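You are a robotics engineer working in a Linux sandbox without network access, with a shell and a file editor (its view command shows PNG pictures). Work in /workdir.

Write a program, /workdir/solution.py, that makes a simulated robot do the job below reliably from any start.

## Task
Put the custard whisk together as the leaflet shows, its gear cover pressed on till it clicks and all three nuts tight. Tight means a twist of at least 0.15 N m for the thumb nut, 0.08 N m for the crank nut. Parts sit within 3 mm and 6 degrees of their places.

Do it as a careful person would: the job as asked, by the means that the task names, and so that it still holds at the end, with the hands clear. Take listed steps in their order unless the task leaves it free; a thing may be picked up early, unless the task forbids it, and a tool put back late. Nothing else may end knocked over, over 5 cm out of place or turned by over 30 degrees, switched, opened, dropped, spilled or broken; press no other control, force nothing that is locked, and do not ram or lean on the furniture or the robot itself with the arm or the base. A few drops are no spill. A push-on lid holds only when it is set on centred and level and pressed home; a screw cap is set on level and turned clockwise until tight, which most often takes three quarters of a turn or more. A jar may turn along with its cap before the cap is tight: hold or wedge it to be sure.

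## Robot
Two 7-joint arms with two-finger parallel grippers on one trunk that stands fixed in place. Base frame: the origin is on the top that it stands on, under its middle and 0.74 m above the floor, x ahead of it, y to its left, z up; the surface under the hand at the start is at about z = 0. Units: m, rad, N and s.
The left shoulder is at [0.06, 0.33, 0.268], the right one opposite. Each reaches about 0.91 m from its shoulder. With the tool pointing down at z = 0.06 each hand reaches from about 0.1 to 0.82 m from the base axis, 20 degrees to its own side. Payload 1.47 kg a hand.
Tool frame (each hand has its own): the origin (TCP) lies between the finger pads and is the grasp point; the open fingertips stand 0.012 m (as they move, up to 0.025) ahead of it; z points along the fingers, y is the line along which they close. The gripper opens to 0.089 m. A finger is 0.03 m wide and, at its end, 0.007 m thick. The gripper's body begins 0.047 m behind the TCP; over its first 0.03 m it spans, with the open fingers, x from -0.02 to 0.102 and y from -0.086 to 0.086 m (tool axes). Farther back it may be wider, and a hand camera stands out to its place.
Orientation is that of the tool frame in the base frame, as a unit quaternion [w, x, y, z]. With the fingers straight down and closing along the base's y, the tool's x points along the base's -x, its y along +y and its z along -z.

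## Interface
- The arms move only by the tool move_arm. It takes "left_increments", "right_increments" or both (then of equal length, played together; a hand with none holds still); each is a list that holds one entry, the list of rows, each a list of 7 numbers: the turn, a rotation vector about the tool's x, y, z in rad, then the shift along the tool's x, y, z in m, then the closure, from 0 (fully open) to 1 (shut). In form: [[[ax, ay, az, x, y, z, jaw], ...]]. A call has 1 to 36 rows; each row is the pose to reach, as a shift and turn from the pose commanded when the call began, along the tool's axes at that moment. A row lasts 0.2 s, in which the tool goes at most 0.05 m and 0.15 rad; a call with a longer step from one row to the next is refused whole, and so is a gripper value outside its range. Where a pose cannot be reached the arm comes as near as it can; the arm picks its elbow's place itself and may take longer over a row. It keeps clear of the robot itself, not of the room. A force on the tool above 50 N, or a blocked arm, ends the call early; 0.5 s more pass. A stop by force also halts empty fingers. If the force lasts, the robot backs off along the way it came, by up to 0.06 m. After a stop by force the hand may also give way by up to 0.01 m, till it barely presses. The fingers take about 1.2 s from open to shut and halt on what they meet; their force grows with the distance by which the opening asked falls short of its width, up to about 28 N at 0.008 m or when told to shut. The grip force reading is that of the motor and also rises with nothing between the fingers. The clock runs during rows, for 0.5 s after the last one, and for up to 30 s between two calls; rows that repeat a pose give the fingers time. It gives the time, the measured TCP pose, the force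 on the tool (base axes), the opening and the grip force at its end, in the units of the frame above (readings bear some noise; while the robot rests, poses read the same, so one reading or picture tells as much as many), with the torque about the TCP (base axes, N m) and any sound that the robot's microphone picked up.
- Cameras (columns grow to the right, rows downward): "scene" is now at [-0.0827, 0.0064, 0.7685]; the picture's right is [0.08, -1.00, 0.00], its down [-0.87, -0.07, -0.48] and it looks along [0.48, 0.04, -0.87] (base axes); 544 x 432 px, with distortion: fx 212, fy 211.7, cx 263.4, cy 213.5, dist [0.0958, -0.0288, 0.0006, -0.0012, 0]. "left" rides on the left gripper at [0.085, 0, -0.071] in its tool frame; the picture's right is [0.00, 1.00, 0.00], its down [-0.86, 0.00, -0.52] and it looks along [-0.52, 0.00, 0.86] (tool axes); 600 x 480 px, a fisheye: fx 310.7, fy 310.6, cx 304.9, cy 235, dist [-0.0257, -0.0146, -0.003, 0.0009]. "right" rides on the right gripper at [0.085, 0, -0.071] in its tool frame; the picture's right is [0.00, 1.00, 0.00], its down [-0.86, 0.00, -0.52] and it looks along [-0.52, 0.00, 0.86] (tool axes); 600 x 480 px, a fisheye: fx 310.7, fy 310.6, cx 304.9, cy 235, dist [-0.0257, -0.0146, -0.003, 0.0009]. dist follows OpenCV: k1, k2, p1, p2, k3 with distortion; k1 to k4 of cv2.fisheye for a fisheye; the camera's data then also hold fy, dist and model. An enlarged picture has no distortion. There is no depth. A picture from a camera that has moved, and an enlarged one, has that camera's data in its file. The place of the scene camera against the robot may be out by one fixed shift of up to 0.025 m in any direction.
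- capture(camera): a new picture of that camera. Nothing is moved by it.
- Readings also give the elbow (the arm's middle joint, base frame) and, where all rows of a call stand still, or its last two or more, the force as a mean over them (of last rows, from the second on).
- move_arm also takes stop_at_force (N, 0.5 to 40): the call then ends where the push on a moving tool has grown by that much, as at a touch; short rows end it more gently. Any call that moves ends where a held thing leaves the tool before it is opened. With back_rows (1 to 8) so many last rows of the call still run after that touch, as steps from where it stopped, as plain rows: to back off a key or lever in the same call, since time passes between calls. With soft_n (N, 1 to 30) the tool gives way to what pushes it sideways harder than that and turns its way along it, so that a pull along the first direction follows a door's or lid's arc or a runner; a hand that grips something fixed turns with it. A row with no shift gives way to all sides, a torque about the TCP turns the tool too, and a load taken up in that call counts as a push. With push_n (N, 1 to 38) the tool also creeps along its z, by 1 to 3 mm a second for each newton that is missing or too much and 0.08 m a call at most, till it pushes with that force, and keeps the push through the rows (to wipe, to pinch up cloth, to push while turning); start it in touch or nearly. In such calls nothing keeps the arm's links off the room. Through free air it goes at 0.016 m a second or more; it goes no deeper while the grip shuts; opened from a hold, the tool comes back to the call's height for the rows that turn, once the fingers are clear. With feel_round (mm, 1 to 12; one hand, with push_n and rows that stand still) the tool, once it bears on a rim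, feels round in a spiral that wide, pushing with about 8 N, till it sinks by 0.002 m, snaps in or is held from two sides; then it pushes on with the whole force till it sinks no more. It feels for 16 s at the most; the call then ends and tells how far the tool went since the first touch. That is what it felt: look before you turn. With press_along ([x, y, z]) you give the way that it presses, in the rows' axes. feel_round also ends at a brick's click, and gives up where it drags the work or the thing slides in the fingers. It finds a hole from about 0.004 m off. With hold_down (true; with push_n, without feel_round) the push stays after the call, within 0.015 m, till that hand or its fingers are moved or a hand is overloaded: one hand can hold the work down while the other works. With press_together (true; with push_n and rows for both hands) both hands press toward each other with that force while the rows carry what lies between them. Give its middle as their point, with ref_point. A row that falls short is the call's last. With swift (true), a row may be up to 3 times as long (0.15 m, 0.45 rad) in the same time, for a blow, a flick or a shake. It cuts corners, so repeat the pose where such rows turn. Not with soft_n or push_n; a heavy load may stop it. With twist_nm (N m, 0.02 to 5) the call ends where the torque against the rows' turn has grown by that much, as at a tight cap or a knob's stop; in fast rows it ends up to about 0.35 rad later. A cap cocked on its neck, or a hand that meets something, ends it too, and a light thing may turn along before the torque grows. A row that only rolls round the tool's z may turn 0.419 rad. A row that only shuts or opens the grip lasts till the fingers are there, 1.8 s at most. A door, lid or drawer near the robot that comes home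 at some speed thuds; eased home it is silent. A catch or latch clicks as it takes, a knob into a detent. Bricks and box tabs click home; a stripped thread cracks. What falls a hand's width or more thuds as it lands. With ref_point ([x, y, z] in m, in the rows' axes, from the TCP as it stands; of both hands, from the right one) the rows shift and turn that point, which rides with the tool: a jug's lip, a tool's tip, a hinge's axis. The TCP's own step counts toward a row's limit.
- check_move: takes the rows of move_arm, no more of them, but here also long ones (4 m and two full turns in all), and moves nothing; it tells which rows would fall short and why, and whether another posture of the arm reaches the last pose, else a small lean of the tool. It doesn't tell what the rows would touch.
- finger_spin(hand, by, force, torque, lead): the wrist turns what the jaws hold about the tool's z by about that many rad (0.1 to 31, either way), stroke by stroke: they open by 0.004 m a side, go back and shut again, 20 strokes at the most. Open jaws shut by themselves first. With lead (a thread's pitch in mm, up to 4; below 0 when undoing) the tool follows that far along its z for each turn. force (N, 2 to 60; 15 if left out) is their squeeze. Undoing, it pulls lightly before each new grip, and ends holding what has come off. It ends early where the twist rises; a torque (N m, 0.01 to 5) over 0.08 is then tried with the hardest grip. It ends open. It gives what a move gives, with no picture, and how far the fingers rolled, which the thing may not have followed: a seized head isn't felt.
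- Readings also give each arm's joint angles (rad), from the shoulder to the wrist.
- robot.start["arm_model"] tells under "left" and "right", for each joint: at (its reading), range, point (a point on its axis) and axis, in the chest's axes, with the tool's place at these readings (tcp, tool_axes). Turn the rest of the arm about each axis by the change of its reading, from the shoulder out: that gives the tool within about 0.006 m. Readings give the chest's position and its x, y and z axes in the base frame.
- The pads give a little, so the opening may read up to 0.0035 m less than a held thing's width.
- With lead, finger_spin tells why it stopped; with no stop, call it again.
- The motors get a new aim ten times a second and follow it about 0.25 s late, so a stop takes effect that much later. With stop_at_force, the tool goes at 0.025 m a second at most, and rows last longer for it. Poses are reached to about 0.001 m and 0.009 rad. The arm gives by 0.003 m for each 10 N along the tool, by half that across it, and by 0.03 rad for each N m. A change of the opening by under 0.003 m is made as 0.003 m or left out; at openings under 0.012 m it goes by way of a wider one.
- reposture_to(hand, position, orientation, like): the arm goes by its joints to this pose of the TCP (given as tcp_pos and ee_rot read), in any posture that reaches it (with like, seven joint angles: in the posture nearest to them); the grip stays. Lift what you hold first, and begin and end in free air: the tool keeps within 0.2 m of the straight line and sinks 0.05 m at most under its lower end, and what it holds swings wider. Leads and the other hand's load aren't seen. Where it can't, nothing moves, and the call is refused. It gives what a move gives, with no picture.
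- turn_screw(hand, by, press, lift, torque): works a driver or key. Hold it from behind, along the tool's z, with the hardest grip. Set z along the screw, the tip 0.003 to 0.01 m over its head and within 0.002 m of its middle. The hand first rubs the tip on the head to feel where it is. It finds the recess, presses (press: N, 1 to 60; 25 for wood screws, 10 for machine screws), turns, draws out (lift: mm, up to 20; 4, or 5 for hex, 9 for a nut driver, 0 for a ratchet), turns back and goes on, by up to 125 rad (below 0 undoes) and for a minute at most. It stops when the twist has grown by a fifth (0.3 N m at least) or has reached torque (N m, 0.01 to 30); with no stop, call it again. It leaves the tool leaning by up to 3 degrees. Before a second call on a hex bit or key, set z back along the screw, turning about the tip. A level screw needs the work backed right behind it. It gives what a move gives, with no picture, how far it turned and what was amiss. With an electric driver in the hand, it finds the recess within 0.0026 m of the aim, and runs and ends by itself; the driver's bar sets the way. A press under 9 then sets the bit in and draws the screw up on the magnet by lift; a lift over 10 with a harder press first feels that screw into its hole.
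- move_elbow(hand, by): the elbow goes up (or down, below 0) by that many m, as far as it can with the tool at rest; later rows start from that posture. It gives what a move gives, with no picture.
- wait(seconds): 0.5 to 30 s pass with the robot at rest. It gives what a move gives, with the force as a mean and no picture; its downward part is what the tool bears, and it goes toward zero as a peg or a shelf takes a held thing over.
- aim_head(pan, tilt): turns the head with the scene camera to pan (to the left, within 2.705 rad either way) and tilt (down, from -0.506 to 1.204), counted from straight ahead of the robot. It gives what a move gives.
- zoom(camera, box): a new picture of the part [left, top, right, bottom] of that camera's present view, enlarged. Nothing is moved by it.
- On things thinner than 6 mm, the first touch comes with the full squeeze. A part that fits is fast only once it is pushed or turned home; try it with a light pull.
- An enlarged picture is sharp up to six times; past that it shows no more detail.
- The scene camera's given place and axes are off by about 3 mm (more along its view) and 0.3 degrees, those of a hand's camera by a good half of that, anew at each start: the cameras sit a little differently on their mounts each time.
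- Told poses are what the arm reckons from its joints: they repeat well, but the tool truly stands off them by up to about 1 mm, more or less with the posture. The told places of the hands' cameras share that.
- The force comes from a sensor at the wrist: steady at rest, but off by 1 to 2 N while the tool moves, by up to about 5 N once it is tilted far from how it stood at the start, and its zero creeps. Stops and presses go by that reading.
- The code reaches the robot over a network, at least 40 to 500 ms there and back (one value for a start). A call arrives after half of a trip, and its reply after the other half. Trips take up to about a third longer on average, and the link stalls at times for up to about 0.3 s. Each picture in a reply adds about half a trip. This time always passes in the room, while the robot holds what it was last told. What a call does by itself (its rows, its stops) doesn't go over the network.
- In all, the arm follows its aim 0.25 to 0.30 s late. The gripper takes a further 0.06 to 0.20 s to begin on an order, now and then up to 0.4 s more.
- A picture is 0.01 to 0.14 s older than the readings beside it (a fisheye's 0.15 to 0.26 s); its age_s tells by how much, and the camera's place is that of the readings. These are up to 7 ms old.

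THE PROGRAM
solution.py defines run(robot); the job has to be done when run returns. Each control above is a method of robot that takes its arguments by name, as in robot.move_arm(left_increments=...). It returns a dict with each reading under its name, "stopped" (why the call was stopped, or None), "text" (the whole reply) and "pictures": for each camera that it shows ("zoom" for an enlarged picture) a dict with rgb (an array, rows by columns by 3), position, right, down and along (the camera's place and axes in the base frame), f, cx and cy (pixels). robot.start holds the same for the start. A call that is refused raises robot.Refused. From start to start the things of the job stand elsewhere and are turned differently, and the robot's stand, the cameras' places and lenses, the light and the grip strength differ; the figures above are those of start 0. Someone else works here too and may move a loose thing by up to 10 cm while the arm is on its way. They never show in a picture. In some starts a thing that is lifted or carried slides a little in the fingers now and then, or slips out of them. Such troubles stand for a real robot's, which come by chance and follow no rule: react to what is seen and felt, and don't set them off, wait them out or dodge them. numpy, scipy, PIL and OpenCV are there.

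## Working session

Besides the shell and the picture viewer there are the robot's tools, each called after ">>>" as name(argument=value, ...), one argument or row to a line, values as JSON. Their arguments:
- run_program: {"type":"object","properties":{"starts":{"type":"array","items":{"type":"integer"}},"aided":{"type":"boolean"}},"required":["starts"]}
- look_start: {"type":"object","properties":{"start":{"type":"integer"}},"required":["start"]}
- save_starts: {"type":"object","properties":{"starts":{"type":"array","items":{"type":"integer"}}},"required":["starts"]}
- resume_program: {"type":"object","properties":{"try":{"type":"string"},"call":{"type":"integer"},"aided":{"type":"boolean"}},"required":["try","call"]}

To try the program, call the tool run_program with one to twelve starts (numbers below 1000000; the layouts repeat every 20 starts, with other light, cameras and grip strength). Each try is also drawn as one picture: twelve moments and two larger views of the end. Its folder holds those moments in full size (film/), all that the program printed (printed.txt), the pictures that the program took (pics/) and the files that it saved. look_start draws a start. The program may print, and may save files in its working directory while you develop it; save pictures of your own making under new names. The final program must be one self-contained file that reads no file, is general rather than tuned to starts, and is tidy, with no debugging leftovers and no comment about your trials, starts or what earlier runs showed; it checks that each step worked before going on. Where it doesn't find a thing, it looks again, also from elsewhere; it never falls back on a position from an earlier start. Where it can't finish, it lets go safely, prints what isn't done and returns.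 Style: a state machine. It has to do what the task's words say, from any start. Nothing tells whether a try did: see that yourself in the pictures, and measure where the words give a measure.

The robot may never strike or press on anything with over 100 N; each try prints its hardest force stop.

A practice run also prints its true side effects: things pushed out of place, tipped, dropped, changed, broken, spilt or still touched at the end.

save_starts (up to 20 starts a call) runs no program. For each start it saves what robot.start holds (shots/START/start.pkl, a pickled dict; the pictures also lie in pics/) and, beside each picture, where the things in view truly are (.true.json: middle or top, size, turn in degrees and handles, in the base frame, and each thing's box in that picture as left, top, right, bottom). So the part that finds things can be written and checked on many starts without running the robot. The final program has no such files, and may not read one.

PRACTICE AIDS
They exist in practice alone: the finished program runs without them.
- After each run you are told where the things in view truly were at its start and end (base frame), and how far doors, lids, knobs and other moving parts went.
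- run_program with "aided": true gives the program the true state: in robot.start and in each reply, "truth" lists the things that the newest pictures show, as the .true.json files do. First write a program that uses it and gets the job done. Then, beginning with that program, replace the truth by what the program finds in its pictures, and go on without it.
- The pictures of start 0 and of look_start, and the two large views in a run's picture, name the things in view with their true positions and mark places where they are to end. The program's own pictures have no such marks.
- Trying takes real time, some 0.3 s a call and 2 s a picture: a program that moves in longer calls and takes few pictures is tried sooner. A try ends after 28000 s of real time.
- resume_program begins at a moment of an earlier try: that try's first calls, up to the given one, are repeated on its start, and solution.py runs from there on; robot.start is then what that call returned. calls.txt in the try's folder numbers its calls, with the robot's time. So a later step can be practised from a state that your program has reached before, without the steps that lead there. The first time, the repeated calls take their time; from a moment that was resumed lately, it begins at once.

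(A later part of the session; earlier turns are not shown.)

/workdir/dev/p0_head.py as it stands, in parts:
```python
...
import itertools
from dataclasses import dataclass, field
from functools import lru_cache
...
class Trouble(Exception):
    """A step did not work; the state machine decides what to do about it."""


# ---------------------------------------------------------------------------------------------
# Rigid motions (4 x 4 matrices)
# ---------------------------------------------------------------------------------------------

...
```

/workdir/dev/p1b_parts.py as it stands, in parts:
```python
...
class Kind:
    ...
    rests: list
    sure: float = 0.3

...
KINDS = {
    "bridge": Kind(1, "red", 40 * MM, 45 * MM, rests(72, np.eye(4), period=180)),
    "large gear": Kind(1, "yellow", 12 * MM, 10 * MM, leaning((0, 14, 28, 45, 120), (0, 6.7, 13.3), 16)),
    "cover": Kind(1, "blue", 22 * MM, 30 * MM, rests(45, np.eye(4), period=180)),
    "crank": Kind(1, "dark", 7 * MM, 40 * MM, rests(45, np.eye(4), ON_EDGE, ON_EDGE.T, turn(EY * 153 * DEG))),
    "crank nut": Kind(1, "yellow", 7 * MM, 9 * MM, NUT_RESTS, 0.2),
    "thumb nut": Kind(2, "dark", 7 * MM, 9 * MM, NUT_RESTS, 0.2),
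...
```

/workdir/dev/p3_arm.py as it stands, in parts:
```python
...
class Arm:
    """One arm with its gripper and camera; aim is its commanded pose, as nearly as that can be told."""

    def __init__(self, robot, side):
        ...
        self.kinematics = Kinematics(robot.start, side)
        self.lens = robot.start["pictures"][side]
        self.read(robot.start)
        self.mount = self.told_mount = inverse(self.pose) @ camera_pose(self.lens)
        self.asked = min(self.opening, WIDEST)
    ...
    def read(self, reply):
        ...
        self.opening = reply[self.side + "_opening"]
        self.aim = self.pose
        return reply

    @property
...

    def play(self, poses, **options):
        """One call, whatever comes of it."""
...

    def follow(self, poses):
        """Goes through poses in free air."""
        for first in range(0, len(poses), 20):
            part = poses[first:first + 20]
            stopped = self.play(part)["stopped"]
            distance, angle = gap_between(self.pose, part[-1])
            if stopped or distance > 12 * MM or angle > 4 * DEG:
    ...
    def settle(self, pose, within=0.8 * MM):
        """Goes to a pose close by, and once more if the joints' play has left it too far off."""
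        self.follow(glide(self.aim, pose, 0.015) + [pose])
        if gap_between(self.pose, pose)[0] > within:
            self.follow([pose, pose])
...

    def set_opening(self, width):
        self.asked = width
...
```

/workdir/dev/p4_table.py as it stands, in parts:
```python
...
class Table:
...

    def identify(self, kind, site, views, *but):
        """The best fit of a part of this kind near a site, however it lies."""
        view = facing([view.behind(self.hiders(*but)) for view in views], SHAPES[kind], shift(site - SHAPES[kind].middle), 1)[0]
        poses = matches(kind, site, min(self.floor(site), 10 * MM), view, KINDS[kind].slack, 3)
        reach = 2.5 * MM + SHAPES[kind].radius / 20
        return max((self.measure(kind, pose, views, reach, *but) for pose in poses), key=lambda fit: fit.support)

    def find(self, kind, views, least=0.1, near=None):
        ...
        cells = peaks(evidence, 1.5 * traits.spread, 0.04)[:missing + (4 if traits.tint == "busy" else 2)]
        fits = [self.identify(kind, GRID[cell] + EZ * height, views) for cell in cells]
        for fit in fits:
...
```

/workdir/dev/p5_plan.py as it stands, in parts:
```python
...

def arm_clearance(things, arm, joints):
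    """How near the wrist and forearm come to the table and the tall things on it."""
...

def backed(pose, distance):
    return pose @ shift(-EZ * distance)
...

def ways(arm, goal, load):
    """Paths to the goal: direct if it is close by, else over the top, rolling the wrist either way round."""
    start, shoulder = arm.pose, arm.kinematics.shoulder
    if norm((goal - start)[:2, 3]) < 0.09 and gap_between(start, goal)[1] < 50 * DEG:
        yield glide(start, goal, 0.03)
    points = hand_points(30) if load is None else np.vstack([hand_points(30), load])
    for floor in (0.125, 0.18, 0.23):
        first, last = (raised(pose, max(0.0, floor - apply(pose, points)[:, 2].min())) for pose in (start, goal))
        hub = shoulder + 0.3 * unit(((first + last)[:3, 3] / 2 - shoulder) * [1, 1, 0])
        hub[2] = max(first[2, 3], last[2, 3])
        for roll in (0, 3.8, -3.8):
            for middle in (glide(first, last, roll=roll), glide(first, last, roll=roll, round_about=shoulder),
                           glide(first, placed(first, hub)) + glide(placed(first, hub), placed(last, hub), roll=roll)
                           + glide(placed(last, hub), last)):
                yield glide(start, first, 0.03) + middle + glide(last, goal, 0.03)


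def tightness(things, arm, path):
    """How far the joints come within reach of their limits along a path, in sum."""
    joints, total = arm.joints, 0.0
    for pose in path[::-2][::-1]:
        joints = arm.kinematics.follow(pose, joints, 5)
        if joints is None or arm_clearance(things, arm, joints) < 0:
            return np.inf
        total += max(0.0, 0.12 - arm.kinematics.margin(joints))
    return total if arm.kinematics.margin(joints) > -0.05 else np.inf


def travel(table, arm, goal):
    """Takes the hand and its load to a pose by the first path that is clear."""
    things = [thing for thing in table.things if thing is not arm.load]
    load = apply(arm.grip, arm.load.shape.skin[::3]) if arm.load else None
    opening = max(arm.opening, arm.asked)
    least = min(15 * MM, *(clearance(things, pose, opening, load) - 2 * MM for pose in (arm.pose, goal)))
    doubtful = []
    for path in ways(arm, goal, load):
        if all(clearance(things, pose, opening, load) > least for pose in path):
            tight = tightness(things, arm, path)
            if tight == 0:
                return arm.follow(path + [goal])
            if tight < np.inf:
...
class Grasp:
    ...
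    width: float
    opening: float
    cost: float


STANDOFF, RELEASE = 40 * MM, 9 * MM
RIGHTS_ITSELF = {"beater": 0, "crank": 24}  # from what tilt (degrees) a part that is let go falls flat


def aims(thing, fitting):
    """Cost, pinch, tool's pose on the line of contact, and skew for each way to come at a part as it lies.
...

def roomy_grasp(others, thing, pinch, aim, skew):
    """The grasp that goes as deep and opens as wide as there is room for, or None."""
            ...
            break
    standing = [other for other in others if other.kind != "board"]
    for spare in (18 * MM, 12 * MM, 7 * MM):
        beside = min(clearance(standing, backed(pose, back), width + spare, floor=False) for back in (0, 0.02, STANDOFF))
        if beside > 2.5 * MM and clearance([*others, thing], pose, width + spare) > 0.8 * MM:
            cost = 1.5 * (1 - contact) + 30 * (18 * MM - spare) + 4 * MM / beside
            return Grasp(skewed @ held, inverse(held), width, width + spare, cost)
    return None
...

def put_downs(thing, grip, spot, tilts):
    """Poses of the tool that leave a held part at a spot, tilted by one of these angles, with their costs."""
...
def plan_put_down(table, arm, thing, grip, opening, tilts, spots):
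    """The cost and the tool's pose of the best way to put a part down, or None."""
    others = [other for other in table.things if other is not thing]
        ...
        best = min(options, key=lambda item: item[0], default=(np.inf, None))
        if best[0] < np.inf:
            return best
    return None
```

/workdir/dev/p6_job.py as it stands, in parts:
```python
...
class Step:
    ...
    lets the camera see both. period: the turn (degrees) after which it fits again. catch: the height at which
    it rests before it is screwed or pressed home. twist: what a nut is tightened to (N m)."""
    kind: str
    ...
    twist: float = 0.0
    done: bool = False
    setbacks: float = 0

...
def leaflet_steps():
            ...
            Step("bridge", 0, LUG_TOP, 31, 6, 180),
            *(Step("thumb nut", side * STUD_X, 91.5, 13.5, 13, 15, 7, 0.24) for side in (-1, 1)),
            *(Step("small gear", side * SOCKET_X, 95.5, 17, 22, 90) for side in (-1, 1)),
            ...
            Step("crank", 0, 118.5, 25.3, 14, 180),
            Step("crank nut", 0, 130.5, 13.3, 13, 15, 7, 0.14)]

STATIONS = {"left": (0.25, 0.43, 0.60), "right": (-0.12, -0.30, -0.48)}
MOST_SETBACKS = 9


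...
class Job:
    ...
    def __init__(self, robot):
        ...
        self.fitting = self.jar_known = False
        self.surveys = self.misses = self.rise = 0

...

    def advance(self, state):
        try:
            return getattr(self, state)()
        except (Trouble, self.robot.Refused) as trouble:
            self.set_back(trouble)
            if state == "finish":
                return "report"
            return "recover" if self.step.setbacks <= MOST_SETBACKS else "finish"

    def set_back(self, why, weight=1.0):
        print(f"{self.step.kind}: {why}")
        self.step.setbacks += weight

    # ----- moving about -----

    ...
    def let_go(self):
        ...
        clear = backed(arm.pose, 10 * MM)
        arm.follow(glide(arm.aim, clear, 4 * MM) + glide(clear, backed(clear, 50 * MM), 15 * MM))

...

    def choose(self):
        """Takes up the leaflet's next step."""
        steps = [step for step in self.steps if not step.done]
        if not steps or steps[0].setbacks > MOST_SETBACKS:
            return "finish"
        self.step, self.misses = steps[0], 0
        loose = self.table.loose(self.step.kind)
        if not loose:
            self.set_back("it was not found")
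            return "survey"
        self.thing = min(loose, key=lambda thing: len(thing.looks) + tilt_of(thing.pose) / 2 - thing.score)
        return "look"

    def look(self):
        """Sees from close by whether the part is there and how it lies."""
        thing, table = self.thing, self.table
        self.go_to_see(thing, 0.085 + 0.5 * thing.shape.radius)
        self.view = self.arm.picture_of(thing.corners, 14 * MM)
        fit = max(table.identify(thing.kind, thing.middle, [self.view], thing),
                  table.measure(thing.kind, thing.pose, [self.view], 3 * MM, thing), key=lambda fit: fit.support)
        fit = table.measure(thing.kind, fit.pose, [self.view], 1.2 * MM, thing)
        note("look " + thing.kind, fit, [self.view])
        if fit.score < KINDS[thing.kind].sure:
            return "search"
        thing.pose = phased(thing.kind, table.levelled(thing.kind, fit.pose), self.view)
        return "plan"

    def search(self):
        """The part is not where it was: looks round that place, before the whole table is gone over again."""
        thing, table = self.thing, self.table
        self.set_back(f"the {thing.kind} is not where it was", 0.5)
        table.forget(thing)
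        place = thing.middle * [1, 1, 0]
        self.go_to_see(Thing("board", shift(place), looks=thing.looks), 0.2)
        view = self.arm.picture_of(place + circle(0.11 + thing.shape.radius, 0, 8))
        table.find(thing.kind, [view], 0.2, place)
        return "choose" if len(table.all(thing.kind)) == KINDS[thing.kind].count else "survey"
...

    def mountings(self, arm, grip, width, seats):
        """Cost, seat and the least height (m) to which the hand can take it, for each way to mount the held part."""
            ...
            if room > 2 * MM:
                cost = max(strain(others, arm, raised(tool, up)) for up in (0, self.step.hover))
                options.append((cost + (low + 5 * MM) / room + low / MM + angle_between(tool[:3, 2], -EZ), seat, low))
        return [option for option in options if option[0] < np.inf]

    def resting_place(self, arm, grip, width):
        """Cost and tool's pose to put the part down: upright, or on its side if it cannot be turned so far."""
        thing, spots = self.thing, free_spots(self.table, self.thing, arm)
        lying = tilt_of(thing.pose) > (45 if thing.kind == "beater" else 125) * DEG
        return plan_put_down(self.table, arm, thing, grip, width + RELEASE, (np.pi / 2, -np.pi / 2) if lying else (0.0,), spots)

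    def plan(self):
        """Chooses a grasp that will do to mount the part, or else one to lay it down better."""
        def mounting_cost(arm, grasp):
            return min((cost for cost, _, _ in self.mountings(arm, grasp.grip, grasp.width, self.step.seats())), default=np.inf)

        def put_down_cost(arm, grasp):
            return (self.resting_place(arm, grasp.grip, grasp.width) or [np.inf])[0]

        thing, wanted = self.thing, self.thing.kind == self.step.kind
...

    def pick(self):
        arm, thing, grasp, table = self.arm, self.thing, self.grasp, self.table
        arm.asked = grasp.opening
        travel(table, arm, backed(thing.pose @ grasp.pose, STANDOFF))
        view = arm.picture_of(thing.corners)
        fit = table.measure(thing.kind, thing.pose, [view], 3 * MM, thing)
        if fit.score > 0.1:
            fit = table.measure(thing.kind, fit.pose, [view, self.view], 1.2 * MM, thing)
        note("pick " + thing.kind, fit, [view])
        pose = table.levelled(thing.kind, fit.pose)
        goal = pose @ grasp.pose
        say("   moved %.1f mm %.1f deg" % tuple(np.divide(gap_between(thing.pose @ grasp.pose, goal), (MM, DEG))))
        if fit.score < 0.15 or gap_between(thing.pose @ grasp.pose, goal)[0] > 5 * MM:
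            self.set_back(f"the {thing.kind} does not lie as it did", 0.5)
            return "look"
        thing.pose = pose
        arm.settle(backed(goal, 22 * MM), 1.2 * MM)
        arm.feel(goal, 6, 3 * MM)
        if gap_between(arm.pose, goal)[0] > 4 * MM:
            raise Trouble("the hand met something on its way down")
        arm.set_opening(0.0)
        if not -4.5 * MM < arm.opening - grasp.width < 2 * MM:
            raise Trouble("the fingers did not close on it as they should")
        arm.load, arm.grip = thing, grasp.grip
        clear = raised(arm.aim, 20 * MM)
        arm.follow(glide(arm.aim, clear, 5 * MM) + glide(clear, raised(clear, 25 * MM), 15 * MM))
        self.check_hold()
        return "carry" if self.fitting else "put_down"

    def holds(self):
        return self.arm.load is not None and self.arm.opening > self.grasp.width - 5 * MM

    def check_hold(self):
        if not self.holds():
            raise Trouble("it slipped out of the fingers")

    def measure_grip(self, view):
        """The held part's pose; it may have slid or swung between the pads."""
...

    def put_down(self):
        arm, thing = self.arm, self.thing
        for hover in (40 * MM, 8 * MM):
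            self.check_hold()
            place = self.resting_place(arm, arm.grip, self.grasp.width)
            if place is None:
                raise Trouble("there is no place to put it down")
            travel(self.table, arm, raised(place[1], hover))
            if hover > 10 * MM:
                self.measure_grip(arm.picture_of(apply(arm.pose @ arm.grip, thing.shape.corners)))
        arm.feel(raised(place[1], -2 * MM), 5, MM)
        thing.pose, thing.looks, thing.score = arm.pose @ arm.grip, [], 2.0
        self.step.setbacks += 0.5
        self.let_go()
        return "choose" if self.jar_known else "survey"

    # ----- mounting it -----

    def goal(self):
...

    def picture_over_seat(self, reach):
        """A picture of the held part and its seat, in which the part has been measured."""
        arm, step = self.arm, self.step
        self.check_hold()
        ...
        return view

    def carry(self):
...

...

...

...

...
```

```bash
cd /workdir; cp -r dev /tmp/dev_013; python3 - <<'E'
import re
def sub(f,a,b,n=1):
    s=open(f).read(); assert s.count(a)>=1,(f,a); assert n is None or s.count(a)==n,(f,a,s.count(a)); open(f,'w').write(s.replace(a,b))
# head
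sub('dev/p0_head.py','''what to do about it."""
''','''what to do about it."""


class OutOfReach(Trouble):
    """An arm has no way to a pose, and has not set out."""
''')
# kinds
sub('dev/p1b_parts.py','sure: float = 0.3','sure: float = 0.33')
sub('dev/p1b_parts.py','45 * MM, rests(72, np.eye(4), period=180)),','60 * MM, rests(72, np.eye(4), period=180), 0.5),')
sub('dev/p1b_parts.py','rests(45, np.eye(4), period=180)),','rests(45, np.eye(4), period=180), 0.4),')
sub('dev/p1b_parts.py','NUT_RESTS, 0.2)','NUT_RESTS)',2)
# arm
sub('dev/p3_arm.py','''    """One arm with its gripper and camera; aim is its commanded pose, as nearly as that can be told."""
''','''    """One arm with its gripper and camera.

    aim: its commanded pose, as nearly as that can be told. load, grip: the part that it holds, and the pose of
    that in the tool's frame. sounds: what was heard as it moved. refused: poses to which it found no way."""
''')
sub('dev/p3_arm.py','''        self.lens = robot.start["pictures"][side]
''','''        self.lens = robot.start["pictures"][side]
        self.sounds, self.refused = "", []
''')
sub('dev/p3_arm.py','''        self.aim = self.pose
        return reply
''','''        self.sounds += str(reply.get("heard") or "")
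        self.aim = self.pose
        return reply
''')
sub('dev/p3_arm.py','''    def play(self, poses, **options):''','''    def reaches(self, path, then=()):
        """Asks whether the arm can go along a path, and on through some more poses."""
        rows = path[::-(len(path) // 30 + 1)][::-1] + list(then)
        return "fall short" not in self.robot.check_move(**self.rows(rows))["text"]

    def play(self, poses, **options):''')
sub('dev/p3_arm.py','''    def follow(self, poses):
        """Goes through poses in free air."""
        for first in range(0, len(poses), 20):
            part = poses[first:first + 20]
            stopped = self.play(part)["stopped"]
''','''    def follow(self, poses, **options):
        """Goes through poses in free air."""
        for first in range(0, len(poses), 20):
            part = poses[first:first + 20]
            stopped = self.play(part, **options)["stopped"]
''')
sub('dev/p3_arm.py','''        self.follow(glide(self.aim, pose, 0.015) + [pose])
''','''        self.follow(glide(self.aim, pose, 5 * MM) + [pose], stop_at_force=8)
''')
sub('dev/p3_arm.py','''    def set_opening(self, width):''','''    def unwind(self):
        """Takes the joints back to their natural posture; the hand must have room all round."""
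        joints = self.kinematics.posture(self.pose)
        if joints is not None:
            x, y, z, w = Rotation.from_matrix(self.pose[:3, :3]).as_quat().tolist()
            self.read(self.robot.reposture_to(hand=self.side, position=self.place.tolist(), orientation=[w, x, y, z],
                                              like=joints.tolist()))

    def set_opening(self, width):''')
# table
sub('dev/p4_table.py','''    def identify(self, kind, site, views, *but):
        """The best fit of a part of this kind near a site, however it lies."""
        view = facing([view.behind(self.hiders(*but)) for view in views], SHAPES[kind], shift(site - SHAPES[kind].middle), 1)[0]
        poses = matches(kind, site, min(self.floor(site), 10 * MM), view, KINDS[kind].slack, 3)
        reach = 2.5 * MM + SHAPES[kind].radius / 20
        return max((self.measure(kind, pose, views, reach, *but) for pose in poses), key=lambda fit: fit.support)
''','''    def identify(self, kind, site, views, tries, *but):
        """Fits of a part of this kind near a site, however it lies; the best comes first."""
        shape = SHAPES[kind]
        view = facing([view.behind(self.hiders(*but)) for view in views], shape, shift(site - shape.middle), 1)[0]
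        poses = matches(kind, site, min(self.floor(site), 10 * MM), view, KINDS[kind].slack, tries)
        fits = [self.measure(kind, pose, views, 2.5 * MM + shape.radius / 20, *but) for pose in poses]
        return sorted(fits, key=lambda fit: -fit.support)

    def examine(self, thing, view):
        """The best fit of a part in a picture from close by."""
        kind = thing.kind
        fits = self.identify(kind, thing.middle, [view], 40 if "nut" in kind else 16, thing)[:5]
        rolls = (22, 45, 67) if kind == "beater" else ()
        poses = [thing.pose, *(fits[0].pose @ spin(roll * DEG) for roll in rolls)]
        fits += [self.measure(kind, pose, [view], 3 * MM, thing) for pose in poses]
        return max((self.measure(kind, fit.pose, [view], 1.2 * MM, thing) for fit in fits), key=lambda fit: fit.support)
''')
sub('dev/p4_table.py','self.identify(kind, GRID[cell] + EZ * height, views) for','self.identify(kind, GRID[cell] + EZ * height, views, 4)[0] for')
# plan
s=open('dev/p5_plan.py').read()
a=s.index('def arm_clearance'); b=s.index('def backed(')
s=s[:a]+'''def forearm(arm, joints):
    """Points along the arm from its elbow to its wrist, which is the last but one."""
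    points = arm.kinematics.chain(joints)[1]
    return np.vstack([np.linspace(points[3], points[5], 5), (points[5] + points[6]) / 2])


def arm_clearance(things, spine):
    """How near the wrist and forearm come to the table and the tall things on it."""
    least = spine[:, 2].min()
    for thing in things:
        if thing.kind in ("leaflet", "wall", "jar", "beater"):
            least = min(least, thing.shape.distance(apply(inverse(thing.pose), spine)))
    return least - 0.06


def crowding(arm, pose, spine):
    """How far the hand and the forearm come into the room that the robot keeps round its arms' bases and its mast."""
    hand, base = apply(pose, hand_points(60))[:, :2], arm.kinematics.shoulder[:2]
    posts = ((base, 0.075, 0), (base * [1, -1], 0.135, 0.21), ((-0.05, 0), 0.06, 0.17))
    return sum(max(0.0, for_hand - np.linalg.norm(hand - post, axis=1).min(),
                   for_arm - np.linalg.norm(spine[:, :2] - post, axis=1).min()) for post, for_hand, for_arm in posts)


def strain(things, arm, pose):
    """How awkward a pose is for the arm; infinite where it cannot take it."""
    if any(np.divide(gap_between(pose, other), (60 * MM, 20 * DEG)).max() < 1 for other in arm.refused):
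        return np.inf
    joints = arm.kinematics.posture(pose)
    margin = arm.kinematics.margin(joints)
    if margin < 0.07:
        return np.inf
    spine = forearm(arm, joints)
    stretch = norm(spine[-2] - arm.kinematics.shoulder)
    if stretch > 0.635 or arm_clearance(things, spine) < 10 * MM:
        return np.inf
    return 0.12 / margin + 0.15 / max(abs(joints[5]), 0.05) + 30 * max(0.0, stretch - 0.56) + 70 * crowding(arm, pose, spine)


'''+s[b:]
a=s.index('def ways('); b=s.index('# -----',a)
s=s[:a]+'''def ways(arm, goal, load):
    """Paths to the goal: direct if it is close by, else over the top, rolling the wrist either way round."""
    start, shoulder = arm.pose, arm.kinematics.shoulder
    if norm((goal - start)[:2, 3]) < 0.09 and gap_between(start, goal)[1] < 50 * DEG:
        yield glide(start, goal, 0.03)
    points = hand_points(30) if load is None else np.vstack([hand_points(30), load])
    for floor, inward in ((0.125, 0), (0.18, 0), (0.23, 0), (0.16, 0.4)):
        first, last = (raised(pose, max(0.0, floor - apply(pose, points)[:, 2].min())) for pose in (start, goal))
        hub = shoulder + 0.3 * unit(((first + last)[:3, 3] / 2 - shoulder) * [1, 1, 0])
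        hub[2] = max(first[2, 3], last[2, 3])
        first = shift(inward * (hub - first[:3, 3])) @ first
        for roll in (0, 3.8, -3.8):
            for middle in (glide(first, last, roll=roll), glide(first, last, roll=roll, round_about=shoulder),
                           glide(first, placed(first, hub)) + glide(placed(first, hub), placed(last, hub), roll=roll)
                           + glide(placed(last, hub), last)):
                yield glide(start, first, 0.03) + middle + glide(last, goal, 0.03)


def tightness(things, arm, path):
    """How far the arm is likely to come near its limits along a path, in sum; infinite if it would meet something."""
    joints, total = arm.kinematics.posture(arm.pose), 0.0
    joints = arm.joints if joints is None else np.r_[joints[:6], arm.joints[6] + wrap(joints[6] - arm.joints[6])]
    for pose in path[::-2][::-1]:
        moved = arm.kinematics.follow(pose, joints, 6)
        if moved is None:
            total += 1.0
            continue
        joints, spine = moved, forearm(arm, moved)
        if arm_clearance(things, spine) < 0:
            return np.inf
        total += max(0.0, 0.12 - arm.kinematics.margin(joints))
    return total


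def route(table, arm, goal, then=()):
    """The first path to a pose that is clear for the hand and its load, and from which the arm can go on; or None."""
    things = [thing for thing in table.things if thing is not arm.load]
    load = apply(arm.grip, arm.load.shape.skin[::3]) if arm.load else None
    opening = max(arm.opening, arm.asked)
    least = min(15 * MM, *(clearance(things, pose, opening, load) - 2 * MM for pose in (arm.pose, goal)))
    doubtful = []
    for path in ways(arm, goal, load):
        if all(clearance(things, pose, opening, load) > least for pose in path):
            tight = tightness(things, arm, path)
            if tight == 0 and arm.reaches(path, then):
                return path + [goal]
            if 0 < tight < np.inf:
                doubtful.append((tight, path))
    for _, path in sorted(doubtful, key=lambda item: item[0])[:10]:
        if arm.reaches(path, then):
            return path + [goal]
    return None


def travel(table, arm, goal, then=()):
    """Takes the hand to a pose; if its joints are wound up too far for that, it unwinds them high over the table."""
    path = route(table, arm, goal, then)
    if path is None and abs(arm.joints[2]) > 0.8:
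        aloft = route(table, arm, placed(arm.pose, arm.kinematics.shoulder * [0, 0.8, 0] + [0.34, 0, 0.36]))
        if aloft:
            arm.follow(aloft)
            arm.unwind()
            path = route(table, arm, goal, then)
    if path is None:
        arm.refused.append(goal)
        raise OutOfReach(f"the {arm.side} arm has no clear way")
    if len(path) < 7 and goal[2, 3] < arm.place[2]:
        arm.follow(path, stop_at_force=10)
    else:
        arm.follow(path)


'''+s[b:]
s=s.replace('''    opening: float
    cost: float
''','''    opening: float
    cost: float
    is_round: bool

    def shifted(self, change):
        """The grasp after the part's pose was found changed; on a round place, its roll is not followed."""
        roll = spin(rotvec_of(change)[2] if self.is_round else 0.0)
        return replace(self, pose=roll.T @ self.pose, grip=self.grip @ roll)
''')
s=s.replace('width + spare, cost)','width + spare, cost, pinch.yaws is None)')
s=s.replace('''def roomy_grasp(''','''def room_beside(things, pose, opening):
    """How near the hand comes to anything but the table and the boards on its way in to a grasp."""
    standing = [thing for thing in things if thing.kind != "board"]
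    return min(clearance(standing, backed(pose, back), opening, floor=False) for back in (0, STANDOFF / 2, STANDOFF))


def roomy_grasp(''')
s=s.replace('''    standing = [other for other in others if other.kind != "board"]
    for spare in (18 * MM, 12 * MM, 7 * MM):
        beside = min(clearance(standing, backed(pose, back), width + spare, floor=False) for back in (0, 0.02, STANDOFF))
''','''    for spare in (18 * MM, 12 * MM, 7 * MM):
        beside = room_beside(others, pose, width + spare)
''')
open('dev/p5_plan.py','w').write(s)
sub('dev/p0_head.py','dataclass, field','dataclass, field, replace')
E
```

```text
(no output)
```

```bash
cd /workdir; python3 - <<'E'
f='dev/p6_job.py'; s=open(f).read()
def sub(a,b):
    global s
    assert s.count(a)==1,(a,s.count(a)); s=s.replace(a,b)
def method(name,new):
    global s
    a=s.index('    def %s(self'%name); import re
    m=re.search(r'\n(    def |    # -----|\n\nSPIN_BY)',s[a+10:]); b=a+10+m.start()+1
    s=s[:a]+new.strip('\n')+'\n'+('\n' if not m.group(1).startswith('\n') else '')+s[b:]
sub('''it rests before it is screwed or pressed home. twist: what a nut is tightened to (N m)."""''',
    '''it rests before it is screwed or pressed home. twist: the least that counts as tight (N m). fast: it has
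    been felt to be tight, or heard to click."""''')
sub('''    done: bool = False
''','''    fast: bool = False
    done: bool = False
''')
sub('15, 7, 0.24)','15, 7, 0.15)'); sub('15, 7, 0.14)','15, 7, 0.08)')
sub('''MOST_SETBACKS = 9
''','''MOST_SETBACKS = 12
REPLANNED = {"pick": "plan", "align": "carry", "search": "survey", "seek_jar": "recover", "screw": "check"}
''')
sub('self.surveys = self.misses = self.rise = 0','self.surveys = self.searches = self.misses = self.rise = self.clarity = 0')
method('advance','''
    def advance(self, state):
        try:
            return getattr(self, state)()
        except OutOfReach as trouble:
            self.set_back(trouble, 0.5)
            following = REPLANNED.get(state, state)
        except (Trouble, self.robot.Refused) as trouble:
            self.set_back(trouble)
            following = "recover"
        if state == "finish":
            return "report"
        return following if self.step.setbacks <= MOST_SETBACKS else "finish"
''')
method('choose','''
    def choose(self):
        """Takes up the leaflet's next step."""
        steps = [step for step in self.steps if not step.done]
        if not steps or steps[0].setbacks > MOST_SETBACKS:
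            return "finish"
        if steps[0] is not self.step:
            self.step, self.searches = steps[0], 0
            for arm in self.arms:
                arm.refused.clear()
        self.misses = 0
        loose = self.table.loose(self.step.kind)
        if not loose:
            self.set_back("it was not found")
            return "survey"
        self.thing = min(loose, key=lambda thing: len(thing.looks) + tilt_of(thing.pose) / 2 - thing.score)
        return "look"
''')
method('look','''
    def look(self):
        """Sees from close by whether the part is there and how it lies; in doubt, from other sides too."""
        thing, sure = self.thing, KINDS[self.thing.kind].sure
        for again in range(3):
            self.go_to_see(thing, 0.085 + 0.5 * thing.shape.radius)
            self.view = self.arm.picture_of(thing.corners, 14 * MM)
            fit = self.table.examine(thing, self.view)
            note("look " + thing.kind, fit, [self.view])
            if fit.score < 0.6 * sure:
                break
            moved = norm(apply(fit.pose, thing.shape.middle) - thing.middle)
            agrees = again and moved < 3 * MM and angle_between(fit.pose[:3, 2], thing.pose[:3, 2]) < 8 * DEG
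            thing.pose = phased(thing.kind, self.table.levelled(thing.kind, fit.pose), self.view)
            if agrees or fit.score > sure and moved < 15 * MM:
                return "plan"
        return "search"
''')
sub('''        table.forget(thing)
        place''','''        table.forget(thing)
        self.searches += 1
        if self.searches % 2 == 0:
            return "survey"
        place''')
sub('''                cost = max(strain(others, arm, raised(tool, up)) for up in (0, self.step.hover))
''','''                cost = max(strain(others, arm, pose) for pose in (tool, backed(tool, RETREAT), raised(tool, self.headroom())))
''')
sub('''    def mountings(self''','''    def headroom(self):
        """The height over its seat at which the part is clear of the whole whisk."""
        top = max(thing.corners[:, 2].max() for thing in (self.table.jar, *self.table.fitted))
        return max(self.step.hover + 15 * MM, top + 8 * MM - self.step.z * MM)

    def mountings(self''')
method('resting_place','''
    def resting_place(self, arm, grip, width):
        """Cost and tool's pose to put the part down: upright, or on its side if it cannot be turned so far."""
        thing, spots = self.thing, free_spots(self.table, self.thing, arm)
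        attitudes = [(0.0,)]
        if thing.kind in ("beater", "thumb nut", "crank nut"):
            far_over = tilt_of(thing.pose) > (45 if thing.kind == "beater" else 125) * DEG
            attitudes.insert(0 if far_over else 1, (np.pi / 2, -np.pi / 2))
        for rank, tilts in enumerate(attitudes):
            cost, pose = plan_put_down(self.table, arm, thing, grip, width + RELEASE, tilts, spots)
            if pose is not None:
                return cost + 5 * rank, pose
        return np.inf, None
''')
sub('return (self.resting_place(arm, grasp.grip, grasp.width) or [np.inf])[0]','return self.resting_place(arm, grasp.grip, grasp.width)[0]')
method('pick','''
    def pick(self):
        """Measures the part once more from just in front of it, and takes it."""
        arm, thing, table = self.arm, self.thing, self.table
        planned = thing.pose @ self.grasp.pose
        arm.asked = self.grasp.opening
        travel(table, arm, backed(planned, STANDOFF), (planned, raised(planned, 45 * MM)))
        view = arm.picture_of(thing.corners)
        fit = table.measure(thing.kind, thing.pose, [view], 3 * MM, thing)
        if fit.score > 0.1:
            fit = table.measure(thing.kind, fit.pose, [view, self.view], 1.2 * MM, thing)
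        note("pick " + thing.kind, fit, [view])
        pose = table.levelled(thing.kind, fit.pose)
        grasp = self.grasp = self.grasp.shifted(inverse(thing.pose) @ pose)
        goal = pose @ grasp.pose
        say("   moved %.1f mm %.1f deg" % tuple(np.divide(gap_between(planned, goal), (MM, DEG))))
        if fit.score < 0.6 * KINDS[thing.kind].sure or gap_between(planned, goal)[0] > 5 * MM:
            self.set_back(f"the {thing.kind} does not lie as it did", 0.5)
            return "look"
        thing.pose = pose
        if room_beside([other for other in table.things if other is not thing], goal, grasp.opening) < MM:
            self.set_back("there is less room than was thought", 0.5)
            return "plan" if self.step.setbacks <= MOST_SETBACKS else "finish"
        arm.settle(backed(goal, 22 * MM), 1.2 * MM)
        arm.feel(goal, 6, 3 * MM)
        if gap_between(arm.pose, goal)[0] > 4 * MM:
            raise Trouble("the hand met something on its way down")
        arm.set_opening(0.0)
        if not -4.5 * MM < arm.opening - grasp.width < 2 * MM:
            raise Trouble("the fingers did not close on it as they should")
        arm.load, arm.grip, arm.sounds = thing, grasp.grip, ""
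        clear = raised(arm.aim, 20 * MM)
        arm.follow(glide(arm.aim, clear, 5 * MM) + glide(clear, raised(clear, 25 * MM), 15 * MM))
        self.check_hold()
        return "carry" if self.fitting else "put_down"
''')
method('measure_grip','''
    def measure_grip(self, view, least=0.15):
        """Finds the held part anew, for it may slide or swing between the pads; tells how well it was seen."""
        arm, thing, fits = self.arm, self.thing, []
        view = view.behind([(self.table.jar.shape, self.table.jar.pose)])
        pads = shift(EZ * (tip_reach(self.grasp.width) - 8 * MM))
        for x, z, pitch in itertools.product((0, 5, -5), (0, 5, -5), (0, 12, -12)):
            pose = arm.pose @ pads @ shift([x * MM, 0, z * MM]) @ turn(EY * pitch * DEG) @ inverse(pads) @ arm.grip
            for reach in (4 * MM, 1.2 * MM):
                fit = fit_edges(thing.shape, pose, [view], reach, ((3 * MM, 0.5 * MM, 2 * MM), (0.7 * DEG, 4 * DEG, 2 * DEG)),
                                arm.pose[:3, :3], least=0.1)
                pose = fit.pose
            fits.append(fit)
            if fits[0].score > KINDS[thing.kind].sure:
                break
        fit = max(fits, key=lambda fit: fit.score + 0.04 * (fit is fits[0]))
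        note("held " + thing.kind, fit, [view], thing.shape)
        say("   grip change", len(fits), (inverse(arm.pose) @ fit.pose - self.grasp.grip)[:3, 3] / MM, rotvec_of(inverse(arm.pose) @ fit.pose @ inverse(self.grasp.grip)) / DEG)
        if fit.score > least:
            arm.grip = inverse(arm.pose) @ phased(thing.kind, fit.pose, view)
        thing.pose = arm.pose @ arm.grip
        return fit.score
''')
method('put_down','''
    def put_down(self):
        """Leaves the part at a free spot, from where it can be taken better."""
        arm, thing = self.arm, self.thing
        for hover in (40 * MM, 8 * MM):
            self.check_hold()
            _, place = self.resting_place(arm, arm.grip, self.grasp.width)
            if place is None:
                raise Trouble("there is no place to put it down")
            travel(self.table, arm, raised(place, hover), (place, backed(place, RETREAT)))
            if hover > 10 * MM:
                self.measure_grip(arm.picture_of(apply(arm.pose @ arm.grip, thing.shape.corners)), 0.2)
        arm.feel(raised(place, -2 * MM), 5, MM)
        thing.pose, thing.looks, thing.score = arm.pose @ arm.grip, [], 2.0
        self.step.setbacks += 0.5
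        self.let_go()
        return "choose" if self.jar_known else "survey"
''')
sub('backed(clear, 50 * MM), 15 * MM))','backed(clear, RETREAT - 10 * MM), 15 * MM))')
method('picture_over_seat','''
    def picture_over_seat(self, reach):
        """A picture of the held part and of what lies within this reach of its seat."""
        arm = self.arm
        self.check_hold()
        peg = apply(self.table.jar.pose @ self.seat, circle(reach, 0.5 * self.step.entry * MM, 4))
        held = apply(arm.pose @ arm.grip, self.thing.shape.corners)
        return arm.picture_of(np.vstack([held[(held - arm.place) @ arm.pose[:3, 0] > -45 * MM], peg]))
''')
method('carry','''
    def carry(self):
        """Brings the part high over its seat, and makes sure of the grip and the jar before going lower."""
        self.seat = None
        self.choose_seat(self.step.seats())
        goal = self.goal()
        travel(self.table, self.arm, raised(goal, self.headroom()), (goal, backed(goal, RETREAT)))
        view = self.picture_over_seat(0.06)
        self.clarity = self.measure_grip(view)
        if self.clarity < 0.15:
            raise Trouble("it is not to be made out in the fingers")
        return "align" if self.measure_whisk(view) else "seek_jar"
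''')
sub('''            view = self.picture_over_seat(0.03)
''','''            view = self.picture_over_seat(0.03)
            self.measure_grip(view, 0.7 * self.clarity)
''')
method('insert','''
    def insert(self):
        step = self.step
        self.arm.settle(raised(self.goal(), (step.entry + 3) * MM), 0.7 * MM)
        if self.lower() or self.height() > self.rise and self.coax():
            return "screw" if step.twist else "press" if step.catch else "square_up"
        return "withdraw"

    def withdraw(self):
        """Lifts a part that does not go home, to line it up anew; every third time, to take it anew."""
        self.misses += 1
        self.set_back("it does not go into its seat", 0.5)
        self.arm.feel(raised(self.arm.pose, self.step.hover - self.height()), 15, 4 * MM)
        return "carry" if self.misses % 3 else "put_down"
''')
method('press','''
    def press(self):
        """Presses the cover home, till its click is heard."""
        arm = self.arm
        for force in (28, 36):
            arm.feel(raised(arm.pose, -25 * MM), force, 0.8 * MM)
            say("   height %.1f" % (self.height() / MM), arm.sounds)
            self.step.fast = "snap" in arm.sounds or "click" in arm.sounds
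            if self.step.fast:
                return "release"
        return "withdraw"
''')
method('screw','''
    def screw(self):
        """Runs a nut down its thread, from a grip that is in line with the stud, till it is tight."""
        arm, step, width = self.arm, self.step, self.grasp.width
        arm.load = None
        arm.set_opening(width + RELEASE)
        arm.grip = inverse(tool_pose(EZ * (PINCHES[step.kind][0].low * MM + tip_reach(width))))
        self.seat = placed(spin(yaw_of(inverse(self.table.jar.pose) @ arm.pose @ arm.grip)), self.seat[:3, 3])
        self.thing.seat = self.seat
        if self.height() > 30 * MM:
            travel(self.table, arm, raised(self.goal(), 30 * MM))
        arm.settle(raised(self.goal(), self.rise), 0.6 * MM)
        twist, stopped = step.twist * max(1.7 - 0.2 * self.misses, 1.15), ""
        while not stopped and self.height() > -2 * MM:
            turns = (self.height() + 3 * MM) / MM
            stopped = arm.spin(min(SPIN_BY, 2 * np.pi * turns), lead=1.0, torque=twist)
            say("   height %.1f" % (self.height() / MM), stopped)
            if SPIN_BY < 10:
                step.fast = True
                return "release"
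        step.fast = "twist" in stopped and self.height() < 4 * MM
        if stopped and not step.fast:
            arm.spin(-2 * np.pi, lead=-1.0)
        return "release"
''')
method('check','''
    def check(self):
        """Makes sure by a picture that the part sits in its seat."""
        arm, thing, step, table = self.arm, self.thing, self.step, self.table
        table.move_jar(table.jar.pose)
        view = arm.picture_of(thing.corners, 25 * MM)
        if not self.measure_whisk(view):
            return "seek_jar"
        view = view.behind(table.hiders(thing, *table.all("cover", "beater"), table.jar))
        fits = [fit_edges(thing.shape, raised(thing.pose, height * MM), [view], 2 * MM, ((MM, MM, 3 * MM), 2 * DEG), least=0.1)
                for height in np.arange(0, step.entry + 1, 4)]
        fit = max(fits, key=lambda fit: fit.score + 0.06 * (fit is fits[0]))
        note("seated " + thing.kind, fit, [view], thing.shape)
        off = inverse(thing.pose) @ fit.pose
        say("   sits", pz(off))
        in_line = fit.score > 0.15 and norm(off[:2, 3]) < 4 * MM and tilt_of(off) < 6 * DEG
        behind_glass = step.kind == "beater" and fit.score <= 0.15
        step.done = step.fast if step.catch else behind_glass or in_line and abs(off[2, 3]) < 5 * MM
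        if step.done:
            return "choose"
        self.set_back("it is not home")
        if step.twist and in_line:
            self.rise = float(np.clip(off[2, 3] - MM, 0, step.catch * MM))
            self.misses += self.rise < 3 * MM
            return "screw" if step.setbacks <= MOST_SETBACKS else "finish"
        thing.pose, thing.seat = fit.pose, None
        return "choose"
''')
sub('''        self.thing.seat = self.seat
        self.table.move_jar(self.table.jar.pose)
        self.let_go()''','''        self.thing.seat = self.seat
        self.let_go()''')
open(f,'w').write(s)
f='dev/p5_plan.py'; s=open(f).read()
sub('STANDOFF, RELEASE = 40 * MM, 9 * MM','STANDOFF, RETREAT, RELEASE = 40 * MM, 60 * MM, 9 * MM')
sub('''        if best[0] < np.inf:
            return best
    return None''','''        if best[0] < np.inf:
            return best
    return np.inf, None''')
sub("of the best way to put a part down, or None.","of the best way to put a part down.")
open(f,'w').write(s)
f='dev/p3_arm.py'; s=open(f).read()
sub('''    def set_opening(self, width):''','''    def spin(self, angle, **options):
        """Turns a nut stroke by stroke; tells why that stopped early, if it did."""
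        options = {name: float(value) for name, value in options.items()}
        return self.read(self.robot.finger_spin(hand=self.side, by=float(angle), **options))["stopped"] or ""

    def set_opening(self, width):''')
open(f,'w').write(s)
E
sed -n '/    def recover/,$p' dev/p6_job.py; cat tools/tplan.py
```

```text
    def recover(self):
        """Gets the hand clear, and goes on from what is sure."""
        arm, thing = self.arm, self.thing
        arm.read(self.robot.wait(seconds=1))
        if self.holds():
            arm.feel(raised(arm.pose, 40 * MM), 20, 8 * MM)
            return "put_down"
        dropped, arm.load = arm.load, None
        if dropped:
            thing.pose = shift(apply(arm.pose @ arm.grip, thing.shape.middle) * [1, 1, 0])
        elif arm.asked == 0:
            arm.set_opening(max(self.grasp.opening, arm.opening + RELEASE))
        if arm.place[2] < 0.2:
            arm.feel(backed(arm.pose, 40 * MM), 20, 8 * MM)
        if dropped:
            return "search"
        if not self.jar_known:
            return "survey"
        return "check" if thing and thing.seat is not None and thing.kind == self.step.kind and not self.step.done else "choose"

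    def finish(self):
        """Sets down what a hand still holds, and takes both hands clear."""
        arm = self.arm
        if self.holds():
            for _ in range(4):
                if arm.feel(raised(arm.pose, -80 * MM), 6, 4 * MM)["stopped"]:
                    break
            self.let_go()
        for arm in self.arms:
            self.park(arm)
        return "report"

    def report(self):
        missing = [step.kind for step in self.steps if not step.done]
        print("Not done: " + ", ".join(missing) if missing else "The whisk is together.")


SPIN_BY = 31
exec(open('/workdir/dev/lib.py').read())

for run in sys.argv[1:]:
    job=surveyed(run); tb=job.table
    print(run)
    for step in job.steps:
        job.step=step; L=tb.loose(step.kind)
        if not L: continue
        job.thing=L[0]; t=time.time(); print(' ',step.kind,pz(job.thing.pose),end=' ')
        try: job.plan()
        except Trouble as e: print(e)
        print('     %.1fs'%(time.time()-t)) if time.time()-t>5 else 0
        job.thing=L[0]; job.thing.seat=step.seats()[0]; tb.move_jar(tb.jar.pose)
```

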